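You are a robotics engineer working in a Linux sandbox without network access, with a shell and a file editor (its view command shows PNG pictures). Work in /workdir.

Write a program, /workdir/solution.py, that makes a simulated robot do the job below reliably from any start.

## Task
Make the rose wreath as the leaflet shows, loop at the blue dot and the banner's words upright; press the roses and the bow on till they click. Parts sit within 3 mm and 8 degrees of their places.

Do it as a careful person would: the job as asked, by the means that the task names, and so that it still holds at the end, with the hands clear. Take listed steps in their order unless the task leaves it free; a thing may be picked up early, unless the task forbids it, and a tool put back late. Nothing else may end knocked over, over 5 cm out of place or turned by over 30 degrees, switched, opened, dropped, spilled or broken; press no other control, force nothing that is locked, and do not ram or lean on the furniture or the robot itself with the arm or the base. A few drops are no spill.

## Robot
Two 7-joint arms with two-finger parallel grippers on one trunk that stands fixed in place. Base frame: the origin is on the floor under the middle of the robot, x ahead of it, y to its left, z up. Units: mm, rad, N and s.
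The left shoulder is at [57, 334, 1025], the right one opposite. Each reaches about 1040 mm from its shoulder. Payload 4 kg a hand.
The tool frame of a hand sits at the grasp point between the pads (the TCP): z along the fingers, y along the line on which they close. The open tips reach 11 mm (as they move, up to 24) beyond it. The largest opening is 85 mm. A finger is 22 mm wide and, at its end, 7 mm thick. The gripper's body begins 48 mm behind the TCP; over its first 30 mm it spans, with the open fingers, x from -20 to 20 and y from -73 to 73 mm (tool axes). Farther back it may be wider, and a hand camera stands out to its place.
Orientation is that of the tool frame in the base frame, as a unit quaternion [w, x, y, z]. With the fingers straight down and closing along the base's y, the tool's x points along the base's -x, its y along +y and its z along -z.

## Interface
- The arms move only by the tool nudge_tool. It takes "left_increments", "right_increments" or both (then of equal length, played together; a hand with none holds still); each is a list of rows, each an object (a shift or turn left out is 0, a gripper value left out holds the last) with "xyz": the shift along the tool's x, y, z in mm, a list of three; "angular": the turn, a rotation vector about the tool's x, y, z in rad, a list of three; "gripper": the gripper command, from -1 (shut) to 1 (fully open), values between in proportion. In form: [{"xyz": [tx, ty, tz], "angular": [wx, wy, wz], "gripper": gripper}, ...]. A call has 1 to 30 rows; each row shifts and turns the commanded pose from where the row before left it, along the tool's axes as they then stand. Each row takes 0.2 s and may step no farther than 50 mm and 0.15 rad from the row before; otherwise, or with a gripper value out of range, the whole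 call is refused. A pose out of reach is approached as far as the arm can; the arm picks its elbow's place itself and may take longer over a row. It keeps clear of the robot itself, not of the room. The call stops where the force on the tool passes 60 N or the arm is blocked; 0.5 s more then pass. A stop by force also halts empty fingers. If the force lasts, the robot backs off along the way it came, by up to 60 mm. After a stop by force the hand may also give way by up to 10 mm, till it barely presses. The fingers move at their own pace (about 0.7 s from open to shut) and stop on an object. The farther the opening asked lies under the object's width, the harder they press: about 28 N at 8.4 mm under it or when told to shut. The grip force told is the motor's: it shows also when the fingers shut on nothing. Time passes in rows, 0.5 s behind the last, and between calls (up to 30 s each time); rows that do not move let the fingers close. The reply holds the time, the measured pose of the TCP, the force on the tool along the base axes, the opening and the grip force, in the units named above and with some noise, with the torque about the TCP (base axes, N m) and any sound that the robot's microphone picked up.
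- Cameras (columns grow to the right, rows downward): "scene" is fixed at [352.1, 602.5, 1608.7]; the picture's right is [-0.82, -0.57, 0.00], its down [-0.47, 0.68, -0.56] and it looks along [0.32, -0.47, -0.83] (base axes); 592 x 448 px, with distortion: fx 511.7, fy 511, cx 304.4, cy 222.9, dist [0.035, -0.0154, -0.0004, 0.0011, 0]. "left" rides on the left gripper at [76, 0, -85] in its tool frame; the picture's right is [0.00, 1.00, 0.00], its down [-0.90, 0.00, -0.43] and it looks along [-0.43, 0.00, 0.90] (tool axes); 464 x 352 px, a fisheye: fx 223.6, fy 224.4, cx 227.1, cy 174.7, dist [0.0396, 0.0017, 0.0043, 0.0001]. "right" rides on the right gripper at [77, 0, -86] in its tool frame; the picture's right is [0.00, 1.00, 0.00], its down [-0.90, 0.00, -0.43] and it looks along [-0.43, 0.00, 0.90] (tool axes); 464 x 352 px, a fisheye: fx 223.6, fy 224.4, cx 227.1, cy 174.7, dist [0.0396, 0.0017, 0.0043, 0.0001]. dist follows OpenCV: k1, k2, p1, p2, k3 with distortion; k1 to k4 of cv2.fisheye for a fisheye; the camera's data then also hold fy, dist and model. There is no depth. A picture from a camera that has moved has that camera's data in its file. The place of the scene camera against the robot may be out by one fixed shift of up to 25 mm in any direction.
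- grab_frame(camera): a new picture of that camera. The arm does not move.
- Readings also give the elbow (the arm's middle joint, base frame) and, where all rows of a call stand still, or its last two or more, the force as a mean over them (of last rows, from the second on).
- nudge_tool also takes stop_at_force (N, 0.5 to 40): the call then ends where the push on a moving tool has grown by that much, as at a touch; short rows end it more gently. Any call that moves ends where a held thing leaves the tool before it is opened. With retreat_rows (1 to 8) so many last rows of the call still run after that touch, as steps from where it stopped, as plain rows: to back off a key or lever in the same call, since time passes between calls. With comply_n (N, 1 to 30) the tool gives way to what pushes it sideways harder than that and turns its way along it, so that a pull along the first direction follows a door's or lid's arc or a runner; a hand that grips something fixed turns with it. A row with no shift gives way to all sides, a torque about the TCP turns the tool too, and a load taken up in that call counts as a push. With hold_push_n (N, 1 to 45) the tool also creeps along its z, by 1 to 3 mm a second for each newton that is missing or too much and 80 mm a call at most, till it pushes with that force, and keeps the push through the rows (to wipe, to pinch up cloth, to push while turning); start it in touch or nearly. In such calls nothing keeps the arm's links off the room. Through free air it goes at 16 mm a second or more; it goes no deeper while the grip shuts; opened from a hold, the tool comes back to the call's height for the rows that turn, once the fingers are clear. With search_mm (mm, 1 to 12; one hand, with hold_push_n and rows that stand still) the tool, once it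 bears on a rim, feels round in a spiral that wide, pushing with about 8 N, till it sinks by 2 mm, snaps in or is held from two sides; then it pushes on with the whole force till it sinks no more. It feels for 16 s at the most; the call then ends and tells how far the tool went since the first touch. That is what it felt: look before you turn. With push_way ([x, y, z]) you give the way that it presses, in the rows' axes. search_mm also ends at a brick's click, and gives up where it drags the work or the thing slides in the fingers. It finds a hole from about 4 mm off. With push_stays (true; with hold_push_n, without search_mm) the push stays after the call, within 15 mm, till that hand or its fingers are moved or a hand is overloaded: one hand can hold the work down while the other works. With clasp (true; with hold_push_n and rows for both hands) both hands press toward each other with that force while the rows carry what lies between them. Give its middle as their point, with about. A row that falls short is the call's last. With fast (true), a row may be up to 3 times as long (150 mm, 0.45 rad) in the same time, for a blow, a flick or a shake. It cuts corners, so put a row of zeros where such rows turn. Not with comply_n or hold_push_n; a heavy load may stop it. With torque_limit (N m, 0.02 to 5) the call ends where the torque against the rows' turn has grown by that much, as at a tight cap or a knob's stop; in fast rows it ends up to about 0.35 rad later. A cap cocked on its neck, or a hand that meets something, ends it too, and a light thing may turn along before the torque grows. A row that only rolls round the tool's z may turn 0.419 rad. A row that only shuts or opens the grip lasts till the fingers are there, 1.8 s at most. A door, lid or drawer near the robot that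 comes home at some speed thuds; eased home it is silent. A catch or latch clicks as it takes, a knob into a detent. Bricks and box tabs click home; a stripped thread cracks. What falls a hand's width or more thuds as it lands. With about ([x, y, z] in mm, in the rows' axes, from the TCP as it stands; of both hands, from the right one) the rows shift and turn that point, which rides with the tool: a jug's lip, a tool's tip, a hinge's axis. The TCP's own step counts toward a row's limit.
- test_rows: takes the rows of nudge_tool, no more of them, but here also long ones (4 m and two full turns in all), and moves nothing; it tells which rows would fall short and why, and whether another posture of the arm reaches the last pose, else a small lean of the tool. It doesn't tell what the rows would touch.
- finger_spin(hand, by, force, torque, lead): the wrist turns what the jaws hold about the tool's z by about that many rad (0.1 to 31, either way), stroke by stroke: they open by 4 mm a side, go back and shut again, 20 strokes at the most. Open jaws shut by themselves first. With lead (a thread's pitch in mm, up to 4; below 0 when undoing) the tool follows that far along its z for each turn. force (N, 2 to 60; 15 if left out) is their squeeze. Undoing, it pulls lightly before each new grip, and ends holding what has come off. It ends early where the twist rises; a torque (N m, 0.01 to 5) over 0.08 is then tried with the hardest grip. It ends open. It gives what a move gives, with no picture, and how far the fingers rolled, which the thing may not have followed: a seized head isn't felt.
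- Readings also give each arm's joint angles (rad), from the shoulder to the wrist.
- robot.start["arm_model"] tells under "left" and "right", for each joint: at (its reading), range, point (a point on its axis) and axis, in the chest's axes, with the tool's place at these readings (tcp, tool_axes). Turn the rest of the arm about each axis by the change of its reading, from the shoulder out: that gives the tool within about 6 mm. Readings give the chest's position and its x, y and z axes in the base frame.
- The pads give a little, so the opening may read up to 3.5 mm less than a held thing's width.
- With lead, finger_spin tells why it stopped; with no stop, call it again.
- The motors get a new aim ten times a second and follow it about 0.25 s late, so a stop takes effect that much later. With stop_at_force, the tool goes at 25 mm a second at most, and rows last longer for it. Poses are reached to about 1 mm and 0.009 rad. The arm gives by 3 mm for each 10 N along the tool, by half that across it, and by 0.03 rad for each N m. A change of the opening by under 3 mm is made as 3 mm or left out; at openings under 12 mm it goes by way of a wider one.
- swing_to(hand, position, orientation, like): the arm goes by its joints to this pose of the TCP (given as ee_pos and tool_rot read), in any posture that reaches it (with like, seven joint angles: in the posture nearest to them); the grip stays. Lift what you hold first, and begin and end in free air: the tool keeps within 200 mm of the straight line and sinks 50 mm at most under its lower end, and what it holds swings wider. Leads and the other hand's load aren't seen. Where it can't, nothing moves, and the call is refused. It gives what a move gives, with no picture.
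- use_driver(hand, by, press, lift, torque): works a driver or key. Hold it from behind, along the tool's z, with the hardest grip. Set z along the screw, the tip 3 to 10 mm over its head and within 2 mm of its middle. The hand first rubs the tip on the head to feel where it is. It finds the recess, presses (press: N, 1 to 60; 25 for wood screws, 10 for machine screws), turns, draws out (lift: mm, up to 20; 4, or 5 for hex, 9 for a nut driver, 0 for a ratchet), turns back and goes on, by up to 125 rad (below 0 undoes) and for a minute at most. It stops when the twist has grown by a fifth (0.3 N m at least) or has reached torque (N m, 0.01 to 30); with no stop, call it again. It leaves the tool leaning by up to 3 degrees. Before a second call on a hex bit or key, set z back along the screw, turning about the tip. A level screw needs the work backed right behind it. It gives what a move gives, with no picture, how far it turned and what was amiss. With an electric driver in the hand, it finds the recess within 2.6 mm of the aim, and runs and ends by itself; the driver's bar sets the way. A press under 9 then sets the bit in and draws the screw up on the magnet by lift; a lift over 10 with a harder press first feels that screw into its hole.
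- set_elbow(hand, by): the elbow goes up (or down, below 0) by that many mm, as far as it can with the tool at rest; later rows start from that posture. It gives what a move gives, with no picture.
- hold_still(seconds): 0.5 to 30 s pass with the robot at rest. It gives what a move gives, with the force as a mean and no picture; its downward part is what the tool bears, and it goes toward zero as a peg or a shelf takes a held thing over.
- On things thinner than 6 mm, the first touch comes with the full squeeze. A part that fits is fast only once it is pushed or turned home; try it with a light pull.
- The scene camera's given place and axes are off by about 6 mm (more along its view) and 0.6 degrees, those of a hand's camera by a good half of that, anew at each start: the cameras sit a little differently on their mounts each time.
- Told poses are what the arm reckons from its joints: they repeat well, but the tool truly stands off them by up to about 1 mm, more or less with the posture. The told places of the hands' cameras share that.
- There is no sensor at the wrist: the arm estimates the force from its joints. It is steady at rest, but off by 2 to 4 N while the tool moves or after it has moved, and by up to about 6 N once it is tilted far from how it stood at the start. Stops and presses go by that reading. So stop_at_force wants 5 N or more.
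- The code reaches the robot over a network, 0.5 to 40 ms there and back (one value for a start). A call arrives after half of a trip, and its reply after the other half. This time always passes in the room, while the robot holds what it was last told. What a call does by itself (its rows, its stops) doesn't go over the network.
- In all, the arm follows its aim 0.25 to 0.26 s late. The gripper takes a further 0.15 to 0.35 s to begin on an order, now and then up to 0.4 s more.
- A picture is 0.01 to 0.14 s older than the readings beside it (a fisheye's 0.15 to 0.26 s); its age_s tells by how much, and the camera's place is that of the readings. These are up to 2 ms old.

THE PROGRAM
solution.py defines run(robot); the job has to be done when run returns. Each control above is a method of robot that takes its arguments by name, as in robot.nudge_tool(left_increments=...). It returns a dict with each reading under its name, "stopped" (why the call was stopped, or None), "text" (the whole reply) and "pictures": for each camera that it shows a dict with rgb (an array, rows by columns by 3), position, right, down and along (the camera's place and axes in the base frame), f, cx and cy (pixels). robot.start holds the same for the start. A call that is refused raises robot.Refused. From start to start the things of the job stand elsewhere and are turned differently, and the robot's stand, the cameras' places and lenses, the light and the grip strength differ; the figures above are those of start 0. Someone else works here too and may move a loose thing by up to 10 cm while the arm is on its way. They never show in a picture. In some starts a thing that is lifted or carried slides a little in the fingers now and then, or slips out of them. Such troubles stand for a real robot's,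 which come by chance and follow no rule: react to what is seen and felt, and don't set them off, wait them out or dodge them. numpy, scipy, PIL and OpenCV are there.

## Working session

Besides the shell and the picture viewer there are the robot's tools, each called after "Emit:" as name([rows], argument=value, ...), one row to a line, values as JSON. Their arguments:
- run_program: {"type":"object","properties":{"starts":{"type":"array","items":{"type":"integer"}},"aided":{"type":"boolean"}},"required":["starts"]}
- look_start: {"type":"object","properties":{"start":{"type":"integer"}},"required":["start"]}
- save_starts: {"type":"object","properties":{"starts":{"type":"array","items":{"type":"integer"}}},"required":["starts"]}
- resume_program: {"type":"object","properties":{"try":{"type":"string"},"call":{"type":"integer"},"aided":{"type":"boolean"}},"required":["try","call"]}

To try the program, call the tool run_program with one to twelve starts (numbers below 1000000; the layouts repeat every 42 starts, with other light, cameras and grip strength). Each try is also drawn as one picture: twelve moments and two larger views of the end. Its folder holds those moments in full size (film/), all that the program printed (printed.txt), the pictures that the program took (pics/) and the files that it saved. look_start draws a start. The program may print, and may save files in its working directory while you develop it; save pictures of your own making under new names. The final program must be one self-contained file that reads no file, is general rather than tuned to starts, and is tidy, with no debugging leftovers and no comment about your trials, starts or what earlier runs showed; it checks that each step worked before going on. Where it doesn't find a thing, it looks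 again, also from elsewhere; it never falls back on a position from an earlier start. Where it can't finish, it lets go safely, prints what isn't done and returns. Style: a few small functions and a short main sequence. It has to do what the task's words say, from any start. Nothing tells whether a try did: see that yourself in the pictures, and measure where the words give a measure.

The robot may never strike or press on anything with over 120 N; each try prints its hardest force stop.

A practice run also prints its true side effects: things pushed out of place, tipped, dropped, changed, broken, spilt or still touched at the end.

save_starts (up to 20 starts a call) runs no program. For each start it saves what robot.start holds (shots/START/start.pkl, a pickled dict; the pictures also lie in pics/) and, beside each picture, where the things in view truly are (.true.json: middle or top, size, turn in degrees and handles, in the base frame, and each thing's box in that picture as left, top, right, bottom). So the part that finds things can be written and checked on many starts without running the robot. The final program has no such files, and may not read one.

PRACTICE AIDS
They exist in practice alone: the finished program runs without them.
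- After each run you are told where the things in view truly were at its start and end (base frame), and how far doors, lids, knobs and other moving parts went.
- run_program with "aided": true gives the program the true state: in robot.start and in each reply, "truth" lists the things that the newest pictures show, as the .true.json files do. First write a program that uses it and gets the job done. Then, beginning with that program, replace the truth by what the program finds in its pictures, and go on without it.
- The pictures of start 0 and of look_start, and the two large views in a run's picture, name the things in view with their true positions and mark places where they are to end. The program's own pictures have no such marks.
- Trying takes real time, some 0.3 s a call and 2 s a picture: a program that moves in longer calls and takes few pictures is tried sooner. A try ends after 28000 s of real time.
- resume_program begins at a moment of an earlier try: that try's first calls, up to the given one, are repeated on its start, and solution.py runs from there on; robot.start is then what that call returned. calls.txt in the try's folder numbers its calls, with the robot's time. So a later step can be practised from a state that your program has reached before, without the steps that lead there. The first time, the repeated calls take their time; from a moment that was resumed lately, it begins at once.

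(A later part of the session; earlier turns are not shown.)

```bash
cd /workdir && cat p/4_fit.py p/5_hoop.py
```

```text
# ---------------------------------------------------------------- finding parts in pictures

class Patch:
    """The piece of a picture round a part, to be compared with the part's outline."""

    def __init__(self, view, kind, pose, margin=16):
        self.view, self.kind = view, kind
        uv = view.pixels(carry(pose, kind.points))
        self.low = np.clip(uv.min(0) - margin, 0, np.subtract(view.open.shape[::-1], 24)).astype(int)
        high = np.maximum(uv.max(0) + margin, self.low + 16).astype(int)
        window = np.s_[self.low[1]:high[1], self.low[0]:high[0]]
        self.weight = np.dstack([view.clear(colour)[window] * weight for colour, weight in zip(kind.colours, (1, 1.7))])
        self.seen = np.dstack([view.mask(colour)[window] for colour in kind.colours])
        self.pale = view.mask('pale')[window] * (kind is WHITE)

    def drawn(self, pose):
        """The part's colours at a pose, and where its smooth outside shows."""
        points = carry(pose, self.kind.points)
        uv = (self.view.pixels(points) - self.low) * 3 + 1
        distance = np.linalg.norm(points - self.view.at, axis=1)
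        image = np.zeros((*np.multiply(self.pale.shape, 3), 3), np.uint8)
        for span, index in sorted(self.kind.spans, key=lambda piece: 0 if piece[1] is None else -distance[piece[0]].mean()):
            fill(image, uv[span], (255 * (index in (0, 2)), 255 * (index == 1), 255 * (index == 2)))
        small = cv2.GaussianBlur(np.float32(cv2.resize(image, self.pale.shape[::-1], interpolation=cv2.INTER_AREA)) / 255, (0, 0), .8)
        return small[..., :self.seen.shape[2]], small[..., 2]

    def difference(self, drawn, outside):
        """The outside of a white rose cannot be told from the table, so anything pale may be that."""
        seen = self.seen.copy()
        seen[..., 0] = np.maximum(seen[..., 0], .8 * outside * self.pale)
        return (drawn - seen) * self.weight

    def residual(self, pose, blur):
        return cv2.GaussianBlur(self.difference(*self.drawn(pose)), (0, 0), blur).ravel()

    def misfit(self, *poses):
        """How much of the part and its near surroundings disagrees with the picture, as a share of the part."""
        drawn, outside = (np.max(images, 0) for images in zip(*map(self.drawn, poses)))
        near = cv2.dilate(drawn.sum(-1), np.ones((13, 13)))[..., None] > .5
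        return ((self.difference(drawn, outside) ** 2 * near).sum() + 30) / ((drawn * self.weight).sum() + 30)


def fit(kind, views, pose, slack, blurs=(3, 3, 1.5, 1.5, 1.5, .7, .7, .7)):
    """Moves a pose till the part's outline matches the views; slack is how far off it may be, in mm and degrees about its axes."""
    patches = [Patch(view, kind, pose) for view in views]
    stiffness = 8 / np.square(slack)

    def posed(x):
        return pose @ frame(kind.contact + x[:3], Rotation.from_rotvec(np.radians(x[3:])).as_matrix()) @ frame(-kind.contact)

    def residual(x, blur):
        sunk = max(0, TABLE - 2 - carry(posed(x), kind.points)[:, 2].min())
        return np.concatenate([patch.residual(posed(x), blur) for patch in patches] + [[2 * len(views) * sunk]])

    x = np.zeros(6)
    for count, blur in enumerate(blurs):
        steps = np.array([.7, .7, .9, 2, 2, 1.5]) * (-1) ** count
        now = residual(x, blur)
        slope = np.array([(residual(x + step, blur) - now) for step in np.diag(steps)]) / steps[:, None]
        x -= np.clip(np.linalg.solve(slope @ slope.T + np.diag(stiffness), slope @ now + stiffness * x), -5 * abs(steps), 5 * abs(steps))
    return posed(x), max(patch.misfit(posed(x)) for patch in patches)


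def drift(before, after, pixel):
    """By how many pixels the pattern round a pixel has moved between two pictures, and how alike they are there."""
    def pattern(view, size):
        light = np.log(cv2.getRectSubPix(view.raw.sum(-1), (size, size), tuple(map(float, pixel))) + 20)
        return np.tanh(15 * (cv2.GaussianBlur(light, (0, 0), 1) - cv2.GaussianBlur(light, (0, 0), 2.5)))

    _, likeness, _, at = cv2.minMaxLoc(cv2.matchTemplate(pattern(after, 65), pattern(before, 45), cv2.TM_CCOEFF_NORMED))
    return apart(at, 10), likeness


def overlay(views, colour, grid):
    """A colour's map on a level grid, taken mostly from the views that look straight down on each place."""
    total, weights = 0, 1e-9
    for view in views:
        weight = view.sample(view.clear(colour), grid) * (100 / np.linalg.norm(grid - view.at, axis=-1)) ** 5
        total, weights = total + weight * view.sample(view.mask(colour), grid), weights + weight
    return np.float32(total / weights)


def sightings(kind, views, centre, reach, step=3.):
    """Rough poses at which the views show something like the part, the likeliest first."""
    grid = level_grid(centre - reach - 110, centre + reach + 110, BOARD + 8 + .6 * kind.contact[2], step)
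    seen = overlay(views, kind.colours[0], grid)
    if kind is WHITE:  # of one that lies on its side, little but the stalk may stand out
        seen = np.maximum(seen, .4 * cv2.dilate(opened(overlay(views, 'green', grid), disc(3)), disc(int(36 / step))))
    headings = np.arange(0, kind.period, 6 if kind is BANNER else 12)
    scores = []
    for heading in headings:
        inside = kind.footprint(heading, step)
        around = cv2.dilate(inside, np.ones((7, 7))) - inside
        scores.append(cv2.filter2D(seen, -1, inside / inside.sum() - around / around.sum()))
    score, best = np.max(scores, 0), np.argmax(scores, 0)
    peaks = (score == ndimage.maximum_filter(score, int(50 / step))) & (score > .18) & (np.abs(grid - centre)[..., :2].max(-1) < reach)
    if kind in (PINK, RED):
        peaks &= (cv2.blur(overlay(views, 'deep red', grid), (7, 7)) > .5 * cv2.blur(seen, (7, 7))) == (kind is RED)
    found = []
    for i, j in np.argwhere(peaks)[np.argsort(-score[peaks])]:
        peak = np.zeros_like(seen)
        peak[i, j] = 1
        covered = cv2.dilate(peak, kind.footprint(headings[best[i, j]], step)[::-1, ::-1])
        if seen[covered > 0].mean() > .7 * score[i, j]:  # else it is mostly a part that has been found already
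            found.append(frame([*grid[i, j, :2], BOARD + (0 if kind.top else 8)]) @ turn('z', headings[best[i, j]]))
            seen *= 1 - cv2.dilate(covered, disc(5))
    return found


def tipped_roses(views, near):
    """The ways in which a rose can lie on its side with its stalk at the greenest spot near a place."""
    grid = level_grid(near - 40, near + 40, BOARD + 4, 1.)
    green = cv2.GaussianBlur(overlay(views, 'green', grid), (0, 0), 4)
    stalk = grid[np.unravel_index(green.argmax(), green.shape)]
    return [frame(stalk) @ turn('z', heading) @ turn('y', 60) @ frame(-4 * UP) for heading in range(0, 360, 10)]


def identify(kind, views, pose):
    """Tries a part in all orientations about a rough pose; gives the pose that suits the views best, and its misfit."""
    pose, _ = fit(kind, views, pose, (10, 10, 20, 6, 6, 20), (5, 4, 4, 3, 3, 2))
    patches = [Patch(view, kind, pose, 40) for view in views]
    guesses = [frame(carry(pose, kind.middle), axes) @ frame(-kind.middle) for axes in Rotation.random(900, 0).as_matrix()]
    guesses += tipped_roses(views, carry(pose, kind.middle)) if kind in ROSES else []
    guesses.sort(key=lambda guess: sum(np.square(patch.residual(guess, 4)).sum() for patch in patches))
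    guesses[14:] = [pose, pose @ frame(kind.middle) @ turn('x', 180) @ frame(-kind.middle)]
    tries = [fit(kind, views, guess, (8, 8, 8, 20, 20, 20), (4, 3, 3, 2, 2, 1.5, 1.5)) for guess in guesses]
    note('tries', *sorted({(round(float(m), 3), int(slant_of(p))) for p, m in tries})[:8])
    return min(tries, key=lambda found: found[1] + slant_of(found[0]) / 20000)


def untangle(kind, views, pose):
    """Explains what shows about a pose as two parts lying across each other; gives their poses, the upper first, and the misfit."""
    level = frame(pose[:3, 3]) @ turn('z', heading_of(pose[:3, 0]))
    guesses = [level @ frame([x, y, 0]) @ turn('z', by) for x, y, by in product(range(-48, 49, 6), range(-30, 31, 5), range(0, 180, 12))]
    patch = Patch(views[0], kind, pose, 70)
    seen = (patch.seen * patch.weight)[::2, ::2].ravel()
    drawn = np.array([(patch.drawn(guess)[0] * patch.weight)[::2, ::2].ravel() for guess in guesses])
    inside = np.argsort(drawn @ (1 - seen) / (drawn.sum(1) + 1))[:150]
    errors = [np.square(np.maximum(drawn[index], drawn[inside]) - seen).sum(1) for index in inside]
    pair = [guesses[inside[index]] for index in np.unravel_index(np.argmin(errors), np.shape(errors))]
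    for _ in range(6):
        rest = [deepcopy(view).disregard(kind, pair[0]) for view in views]
        pair = [fit(kind, rest, pair[1], (5, 5, 6, 8, 8, 10), (3, 2, 1.5, 1.5))[0], pair[0]]
    return sorted(pair, key=lambda part: -part[2, 3]), max(Patch(view, kind, pose, 70).misfit(*pair) for view in views)


# ---------------------------------------------------------------- the hoop and the room round it

def hoop_pose(x):
    return frame([x[0], x[1], 0]) @ turn('z', x[2])


def place_of(hoop, kind, peg):
    """Where a part belongs on the wreath."""
    radius = PEG_CIRCLE * np.cos(np.radians(80)) if kind is BANNER else PEG_CIRCLE
    return hoop_pose(hoop) @ turn('z', 40 * peg) @ frame([radius, 0, kind.seat]) @ turn('z', kind.twist)


def spot_hoop(views):
    """Rough place of the hoop: where an outer and an inner circle of edges lie, turned to where the band is bluest."""
    grid = level_grid((330, -420), (980, 420), HOOP_TOP - 2, 3.)
    k = level_grid((-126, -126), (127, 127), 0, 3.)
    r = apart(k, 0) + 1e-6
    ring = np.exp(-(r - HOOP_OUT) ** 2 / 18) / HOOP_OUT - np.exp(-(r - HOOP_IN) ** 2 / 18) / HOOP_IN
    ring /= np.abs(ring).sum()
    score = 0
    for view in views:
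        gx, gy = np.gradient(cv2.GaussianBlur(np.log(view.sample(view.raw, grid)[..., 2] + 10), (0, 0), 1))
        size = np.hypot(gx, gy) + .03
        score = score + cv2.filter2D(gx / size, -1, ring * k[..., 0] / r) + cv2.filter2D(gy / size, -1, ring * k[..., 1] / r)
    centre = grid[np.unravel_index(score.argmax(), score.shape)]
    band = centre + np.linspace(82, 102, 6)[:, None, None] * unit(np.arange(360.))
    blueness = 0
    for view in views:
        red, _, blue = np.moveaxis(view.sample(view.raw, band) + 10, -1, 0)
        blueness = blueness + (view.sample(view.open, band) * np.maximum(0, np.log(blue / red))).mean(0)
    return np.r_[centre[:2], ndimage.gaussian_filter1d(blueness, 5, mode='wrap').argmax()], score.max() / len(views)


def hoop_circles(hoop):
    centre = np.r_[hoop[:2], HOOP_TOP]
    return (centre, HOOP_OUT), (centre, HOOP_IN), (centre + (PEG_CIRCLE + .7) * unit(hoop[2]), DOT)


def edge_pixels(view, centre, radius, reach):
    """Pixels on the outline of the hoop or of the blue dot, near where it is expected; their heights; and pixels per mm there."""
    out = unit(np.arange(0, 360, 6 if radius == DOT else 2))
    rim = centre + radius * out
    out = -out if radius == HOOP_IN else out
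    if radius != DOT:
        rim[((view.at - rim) * out).sum(1) > 0, 2] = TABLE
    steps = np.arange(-reach - 2, reach + 2.1, .25)
    along = np.cross(out, UP)[:, None, None] * np.linspace(-1, 1, 5)[:, None, None] * min(1.5, radius / 15)
    colour = view.sample(view.rgb, rim[:, None, None] + out[:, None, None] * steps[:, None] + along).mean(1) + 3
    red, green, blue = np.moveaxis(colour, -1, 0)
    level = (red - blue) / colour.sum(-1) if radius == DOT else blue / blue.mean(1, keepdims=True)
    slope = ndimage.gaussian_filter1d(level, 2, axis=1, order=1)
    row, peak = np.arange(len(out)), slope[:, 8:-8].argmax(1) + 8
    a, b, c = (slope[row, peak + i] for i in (-1, 0, 1))
    found = rim + out * (steps[peak] + .25 * np.clip(.5 * (a - c) / (a - 2 * b + c - 1e-9), -1, 1))[:, None]
    inside, outside = (np.log(colour[row, peak + i] / green[row, peak + i, None]) for i in (-8, 8))
    good = (b > .01) & (b >= np.maximum(a, c)) & (view.sample(view.bare, found) > .9)
    if radius == DOT:
        good &= (inside[:, 2] > inside[:, 0]) & (outside[:, 0] > outside[:, 2])
    else:
        good &= (abs(inside[:, 0] - .2) < .15) & (outside[:, 2] > inside[:, 2] + .08) & (outside[:, 2] < -.12)
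    found -= .7 * out * (found[:, 2:] == TABLE)  # the width of the shadow at the foot
    pixels = view.pixels(found)
    return pixels[good], found[good, 2:], apart(view.pixels(found + out), pixels)[good]


def fit_hoop(views, hoop, reaches, calibrate=False):
    """Fits the hoop's x, y and turn to its edges, and with calibrate also the camera's mount. Tells how many edge points agree."""
    x = np.r_[hoop, np.zeros(6 * calibrate)]
    slack = np.array([5, 5, 1, 6, 6, 6, 1.5, 1.5, 1.5])[:len(x)]

    def gaps(x):
        seen = [view.mount(x[3:]) if calibrate else view for view in views]
        return np.concatenate([(apart(view.on_level(pixels, z), centre) - radius) * scale for view, found in zip(seen, edges)
                               for (pixels, z, scale), (centre, radius) in zip(found, hoop_circles(x))])

    for reach in reaches:
        edges = [[edge_pixels(view, *circle, reach) for circle in hoop_circles(x)] for view in views]
        before = np.r_[x[:3], np.zeros(6 * calibrate)]
        x = least_squares(lambda x: np.r_[gaps(x), (x - before) / slack], x, loss='soft_l1', f_scale=.5).x
        agreeing = (abs(gaps(x)) < .8).sum()
    return x, agreeing


def spot_peg(view, tip, ground, base):
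    """Where the tip of a free peg shows, near where it is expected; None if it does not.

    The peg rises from that height, out of a pale or blue disc of radius base, or else out of a collar or the banner.
    """
    grid = level_grid(tip - 30, tip + 30, PEG_TOP, .25)
    k = level_grid((-22, -22), (22.1, 22.1), 0, .25)
    foot = (view.at - tip) * (PEG_TOP - ground) / (view.at[2] - ground)
    shaft = np.min([apart(k, share * foot) for share in np.linspace(0, 1, 11)], 0) < 3
    red, green, blue = np.moveaxis(np.log(view.sample(view.rgb, grid) + 5), -1, 0)
    if base:
        beyond = apart(k, foot) * (view.at[2] - ground) / (view.at[2] - PEG_TOP) - base
        inside, around = (abs(beyond + 1.5) < 1.5) & ~shaft, (abs(beyond - 1.5) < 1.5) & ~shaft
        image = 2 * blue - 1.4 * red
    else:
        inside, around = shaft, (apart(k, foot) < 6) & ~shaft
        image = np.clip(2 * red - green - blue, -.2, .5) * .7 + .3 * red * (ground > 765)
    score = cv2.filter2D(image, -1, inside / inside.sum() - around / around.sum())
    score[apart(grid, tip) > 9] = 0
    found = grid[np.unravel_index(score.argmax(), score.shape)]
    note('peg', found - tip, score.max(), foot)
    return found if score.max() > (.33 if ground > 765 else .18) else None


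def white_balance(views, hoop):
    """Gains that give the hoop's band its known colour."""
    band = np.r_[hoop[:2], HOOP_TOP] + np.array([80, 105.])[:, None, None] * unit(np.arange(0, 360, 6.))
    colours = np.concatenate([view.sample(view.raw, band)[view.sample(view.open, band) > .9] for view in views]) + 1
    return np.exp([.17, 0, -.41] - np.median(np.log(colours / colours[:, 1:2]), 0))


class Skyline:
    """How high pale things such as the leaflet may stand: lines of sight that end on bare wood vote for free air."""

    LOW, STEP, LEVELS = np.array([150., -850.]), 8., np.arange(TABLE, 1000, 10)

    def __init__(self):
        self.grid = level_grid(self.LOW, (1100, 850), 0, self.STEP)
        self.votes = np.zeros(self.grid.shape[:2] + self.LEVELS.shape)
        self.height = np.where(self.grid[..., 0] < 400, TABLE, 1040.)

    def carve(self, view):
        pale = cv2.blur(view.mask('paper'), (5, 5))
        labels, _ = ndimage.label(opened(np.uint8((pale < .5) & (view.open > 0)), np.ones((21, 21))))
        vote = np.float32(np.where((labels > 0) & (np.bincount(labels.ravel()) > 6000)[labels], 1, -.5 * pale * view.open))
        for level, z in enumerate(self.LEVELS[self.LEVELS < view.at[2] - 40]):
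            self.votes[..., level] += view.sample(vote, self.grid + z * UP)
        free = (self.votes > 0) & (ndimage.minimum_filter1d(self.votes, 7, origin=-3) >= 0) | (self.grid[..., :1] < 400)
        height = np.where(free.any(-1), self.LEVELS[free.argmax(-1)], 1040.)
        # what could not be seen past is taken to rise steeply, like the leaflet
        self.height = np.minimum(height, 795 + 2.75 * self.STEP * ndimage.distance_transform_edt(height > 795))

    def at(self, points):
        index = np.clip(np.round((points[..., :2] - self.LOW) / self.STEP), 0, np.subtract(self.height.shape, 1)).astype(int)
        return self.height[index[..., 0], index[..., 1]]
```

```bash
cd /workdir && cat p/6_arm.py; cat hooks.py; cat build.sh
```

```text
# ---------------------------------------------------------------- the arms

def hand_points(opening):
    """Points on the outside of the hand and its camera, in the tool frame."""
    y, z = opening / 2, tip_reach(opening)
    return np.r_[box((-11, 11), (-y - 8, y + 8), (z,)), box((-11, 11), (-y - 14, y + 14), (z - 20,)),
                 box((-15, 15), (-y - 34, y + 34), (z - 46,)), box((-20, 20), (-58 - y / 3, 58 + y / 3), (-55,)),
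                 box((-42, 42), (-35, 35), (-90, -170, -300)), box((60, 100), (-22, 22), (-66,))]


def clash(tools, opening, obstacles):
    """By how many mm some points reach into the way of the fingers, for each pose of the tool."""
    x, y, z = np.moveaxis((obstacles - tools[:, None, :3, 3]) @ tools[:, :3, :3], -1, 0)
    behind = tip_reach(opening) - z
    return np.min([13 + .1 * behind - abs(x), opening / 2 + 9 + .55 * behind - abs(y), behind + 1], 0).max(1, initial=0)


class Arm:
    def __init__(self, robot, side, skyline):
        self.robot, self.side, self.skyline, self.reply = robot, side, skyline, robot.start
        self.sign = 1 if side == 'left' else -1
        self.error, self.gains = np.zeros(6), np.ones(3)
        self.pose = self.measured()
        self.clicked, self.held, self.taken_from, self.at_grip = False, None, None, None
        self.survey, self.leads, self.board = [], {}, None

    def read(self, name):
        return np.array(self.reply[f'{self.side}_{name}'], float)

    def measured(self):
        return frame(self.read('ee_pos'), Rotation.from_quat(np.roll(self.read('tool_rot'), -1)).as_matrix())

    def wrist(self, pose):
        return pose[..., :3, 3] - 309.5 * pose[..., :3, 2] - SHOULDER[self.side]

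    def roll(self, pose):
        """The heading against the arm's own direction, counted so that the last joint works from 25 to 280 degrees."""
        across = pose[..., :3, 1]
        return (self.sign * (heading_of(across) - 90 - heading_of(self.wrist(pose))) + 27) % 360 - 27

    def heading(self, pose):
        return heading_of(self.wrist(pose)) + self.sign * self.roll(pose)

    def angles(self, pose):
        """The tool's spin, counted the way round that the wrist allows, and its slant about the base's x and y; in degrees."""
        slant = Rotation.align_vectors(-pose[:3, 2], UP)[0]
        spin = heading_of(slant.inv().apply(-pose[:3, 0]))
        return np.r_[self.heading(pose) + wrapped(spin - self.heading(pose)), slant.as_rotvec(degrees=True)[:2]]

    def strain(self, poses, opening, others=(), own=None):
        """How awkward poses are, for reach and for what stands round them; over about 10 is not to be tried."""
        reach = np.linalg.norm(self.wrist(poses) + 30 * UP, axis=-1)
        cost = np.maximum(0, reach - 700) ** 2 / 60 + np.maximum(0, 400 - reach) / 10
        cost += np.maximum(0, abs(self.roll(poses) - 152) - 120) ** 2 / 15 + (slant_of(poses) - 180) ** 2 / 500
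        points = carry(poses, hand_points(opening))
        ground = self.skyline.at(points) + 4
        if own is not None:
            ground[apart(points, own) < 42] = TABLE
        for other in others:
            ground = np.maximum(ground, other[2] - 6 * np.maximum(0, apart(points, other) - 25))
        sunk = np.maximum(ground, TABLE + 25) - points[..., 2]
        sunk[..., :8] = np.where(ground > TABLE + 25, sunk, 0)[..., :8]
        return cost + np.minimum(np.maximum(0, sunk).max(-1), 60) / 2

    def play(self, rows, **options):
        for first in range(0, len(rows), 30):
            self.reply = self.robot.nudge_tool(**{self.side + '_increments': rows[first:first + 30]}, **options)
            self.clicked |= 'snap' in str(self.reply.get('heard'))
            if self.reply['stopped'] or 'out of reach' in self.reply['text']:
                self.pose = self.measured()
            if self.reply['stopped']:
                return False
        return True

    def rows(self, pose, step=45.):
        """Rows along a straight line, turning the way round that the wrist allows."""
        first, last = np.r_[self.pose[:3, 3], self.angles(self.pose)], np.r_[pose[:3, 3], self.angles(pose)]
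        count = int(max(np.linalg.norm((last - first)[:3]) / step, abs(last - first)[3:].sum() / 8)) + 1
        way = [frame(x[:3], Rotation.from_rotvec([*x[4:], 0], degrees=True).as_matrix()) @ tool_pose([0, 0, 0], x[3])
               for x in np.linspace(first, last, count + 1)]
        self.pose = pose
        return [{'xyz': step[:3, 3].tolist(), 'angular': Rotation.from_matrix(step[:3, :3]).as_rotvec().tolist()}
                for step in (np.linalg.inv(a) @ b for a, b in zip(way, way[1:]))]

    def go(self, *way, step=45., **options):
        """Goes through poses in free air and makes sure that it got there."""
        if not self.play([row for pose in way for row in self.rows(pose, step)] + [{}, {}], **options):
            raise Trouble(f'the {self.side} arm was stopped: {self.reply["stopped"]}')
        measured = self.measured()
        if np.linalg.norm((measured - way[-1])[:3, 3]) > 5 or angle_between(measured, way[-1]) > 3:
            self.pose = measured
            raise Trouble(f'the {self.side} arm did not get to {way[-1][:3, 3].round()}')
        turned = Rotation.from_matrix(measured[:3, :3] @ self.pose[:3, :3].T).as_rotvec()
        self.pose = frame((.7 * self.pose + .3 * measured)[:3, 3], Rotation.from_rotvec(.3 * turned).as_matrix() @ self.pose[:3, :3])

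    def swing(self, pose):
        """Goes to a pose in free air by the joints, into the posture from which the wrist turns farthest."""
        turned = np.roll(Rotation.from_matrix(pose[:3, :3]).as_quat(), 1)
        with suppress(self.robot.Refused):
            self.reply = self.robot.swing_to(hand=self.side, position=pose[:3, 3].tolist(), orientation=turned.tolist(), like=ELBOW_UP)
            self.pose = self.measured()
        note('swung', self.read('joint angles'))
        self.travel(pose)

    def settle(self, pose):
        """Goes to a pose close by and takes out what the joints leave over."""
        for _ in range(3):
            self.go(pose, step=10)
            if apart(self.read('ee_pos'), pose[:3, 3]) < .4:
                break
            self.pose = frame(self.read('ee_pos'), self.pose[:3, :3])

    def travel(self, pose, height=875.):
        """Up, across at a height of the TCP, and down."""
        way = []
        for end in (self.pose, pose):
            if end[2, 3] < height:
                over = raised(end, height - end[2, 3])
                wrist = self.wrist(over)
                way.append(frame(-max(0, np.linalg.norm(wrist) - 722) * unit(heading_of(wrist))) @ over)
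        self.go(*way, pose)

    def feel(self, pose, force, step=5.):
        """Moves gently toward a pose; tells whether it got there without meeting that force."""
        return self.play(self.rows(pose, step) + [{}], stop_at_force=force)

    def grip(self, opening):
        self.play([{'gripper': opening / 42.5 - 1}, {}])

    def pinch(self, opening, least):
        """Feels for a brittle part, each time from wider and a little farther, and grips it firmly only from a light touch."""
        self.grip(opening)
        while self.read('grasp_force') < 4 and opening > least:
            note('pinch', opening, self.read('opening'), self.read('grasp_force'))
            touching = self.read('grasp_force') > .45
            if not touching:
                self.grip(opening + 4)
            opening -= 3.05 if touching else .6
            self.grip(opening)

    def holding(self):
        return self.read('grasp_force') > 2 and self.read('opening') > 3

    def look(self):
        picture = self.robot.grab_frame(camera=self.side)['pictures'][self.side]
        return View(picture, float(self.read('opening'))).correct(self.error, self.gains)

    def look_at(self, target, distance, heading=None, aside=0, ahead=-.17):
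        """Takes a picture of a place from above, at about that heading if one is given; None if it is out of reach."""
        heading = self.heading(self.pose) if heading is None else heading
        eyes = [CAMERA_AT + distance * np.array(way) for way in ((ahead, aside, .985), (-.45, aside, .92), (-.45, aside, 1.15))]
        options = [(tool_pose(target, heading + by, tilt) @ frame(-eye), abs(by) / 60 + 3 * rank)
                   for rank, eye in enumerate(eyes) for by in range(-180, 180, 15) for tilt in (0, 10, 20, 30)]
        poses, costs = map(np.array, zip(*options))
        costs += self.strain(poses, self.read('opening'))
        if costs.min() > 16:
            return None
        self.travel(poses[costs.argmin()])
        view = self.look()
        self.skyline.carve(view)
        return view

    def park(self):
        self.travel(tool_pose([420, 450 * self.sign, 1000], 45 * self.sign), 920)




# ---- development hooks
import pickle, sys, traceback
_LOG=open('log.txt','w'); _REC=[]; _R=[None]; _N=[0]; _T=[0]
def _f(a):
    if isinstance(a,np.ndarray) and a.shape==(4,4):
        return '<%.1f %.1f %.1f|%.1f %.1f %.1f>'%(*a[:3,3],*Rotation.from_matrix(a[:3,:3]).as_euler('ZYX',degrees=True))
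    if isinstance(a,np.ndarray) and a.ndim: return '['+' '.join('%.1f'%v for v in a.ravel())+']'
    if isinstance(a,(float,np.floating,np.ndarray)): return '%.2f'%a
    return str(a)
def note(*a): _LOG.write('c%d '%_N[0]+' '.join(map(_f,a))+'\n'); _LOG.flush()
_print=print
def print(*a): _print(*a); note('!!',*a)
class _Robot:
    def __init__(s,r): s.r=r; s.start=r.start; s.Refused=r.Refused; s.pic=0
    def __getattr__(s,n):
        def f(**k):
            _N[0]+=1; r=getattr(s.r,n)(**k); _R[0]=r; _T[0]=r.get('time',_T[0])
            if n!='grab_frame' and n!='test_rows' and (r.get('stopped') or 'heard' in r or 'out of reach' in r['text']): note('   event',r.get('stopped'),r.get('heard'),('OOR '+' '.join(l for l in r['text'].split('\n') if 'out of reach' in l)[:400]+str(r['left_joint angles'])+str(r['right_joint angles']))*('out of reach' in r['text']))
            return r
        return f
_VIEWS=[]
_look=Arm.look
def look(s):
    v=_look(s); v.n=len(_VIEWS); p=_R[0]['pictures'][s.side]
    _VIEWS.append(dict(pic=dict(p,rgb=cv2.imencode('.png',p['rgb'])[1]),opening=v.opening,error=s.error,gains=s.gains,side=s.side,truth=_R[0].get('truth'),call=_N[0])); note('   view',v.n,s.side,v.tool[:3,3],s.angles(v.tool)); return v
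Arm.look=look
_fit=fit
def fit(kind,views,pose,slack,*a):
    r=_fit(kind,views,pose,slack,*a); _REC.append((sys._getframe(1).f_code.co_name,kind.name,[v.n for v in views],pose,slack,r,_N[0])); return r
_fh=fit_hoop
def fit_hoop(views,hoop,*a,**k):
    r=_fh(views,hoop,*a,**k); note('hoop',[v.n for v in views],r[0],r[1]); return r
_put=put_on
def put_on(bench,kind,peg):
    note('=====',kind.name,peg,'t',_T[0]); _B[0]=bench; _put(bench,kind,peg)
_B=[None]
_run=run
import os
DROP=0.0
_dice=np.random.default_rng()
_play=Arm.play
def play(s,rows,**k):
    fn=sys._getframe(2).f_code.co_name, sys._getframe(3).f_code.co_name
    if DROP and fn==('travel','line_up') and len(rows)>8 and s.holding() and _dice.random()<DROP:
        n=int(_dice.integers(max(2,len(rows)//3),len(rows)-1)); op=float(s.read('opening'))+14
        rows=[dict(r) for r in rows[:n+1]]; rows[max(0,n-2)]['gripper']=op/42.5-1
        _play(s,rows); s.pose=s.measured(); s.reply=dict(s.reply,stopped='TEST DROP'); return False
    return _play(s,rows,**k)
Arm.play=play
def run(robot):
    try: _run(_Robot(robot))
    except Exception: _print(traceback.format_exc()[-900:]); note('!! CRASH',traceback.format_exc())
    note('end t',_T[0])
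    pickle.dump(dict(views=_VIEWS,fits=_REC,sky=_B[0] and _B[0].skyline.height,hoop=_B[0] and _B[0].hoop),open('rec.pkl','wb'))
cd /workdir; cat p/*.py hooks.py > solution.py; python -c "import solution" && rm -f log.txt; wc -l solution.py
```

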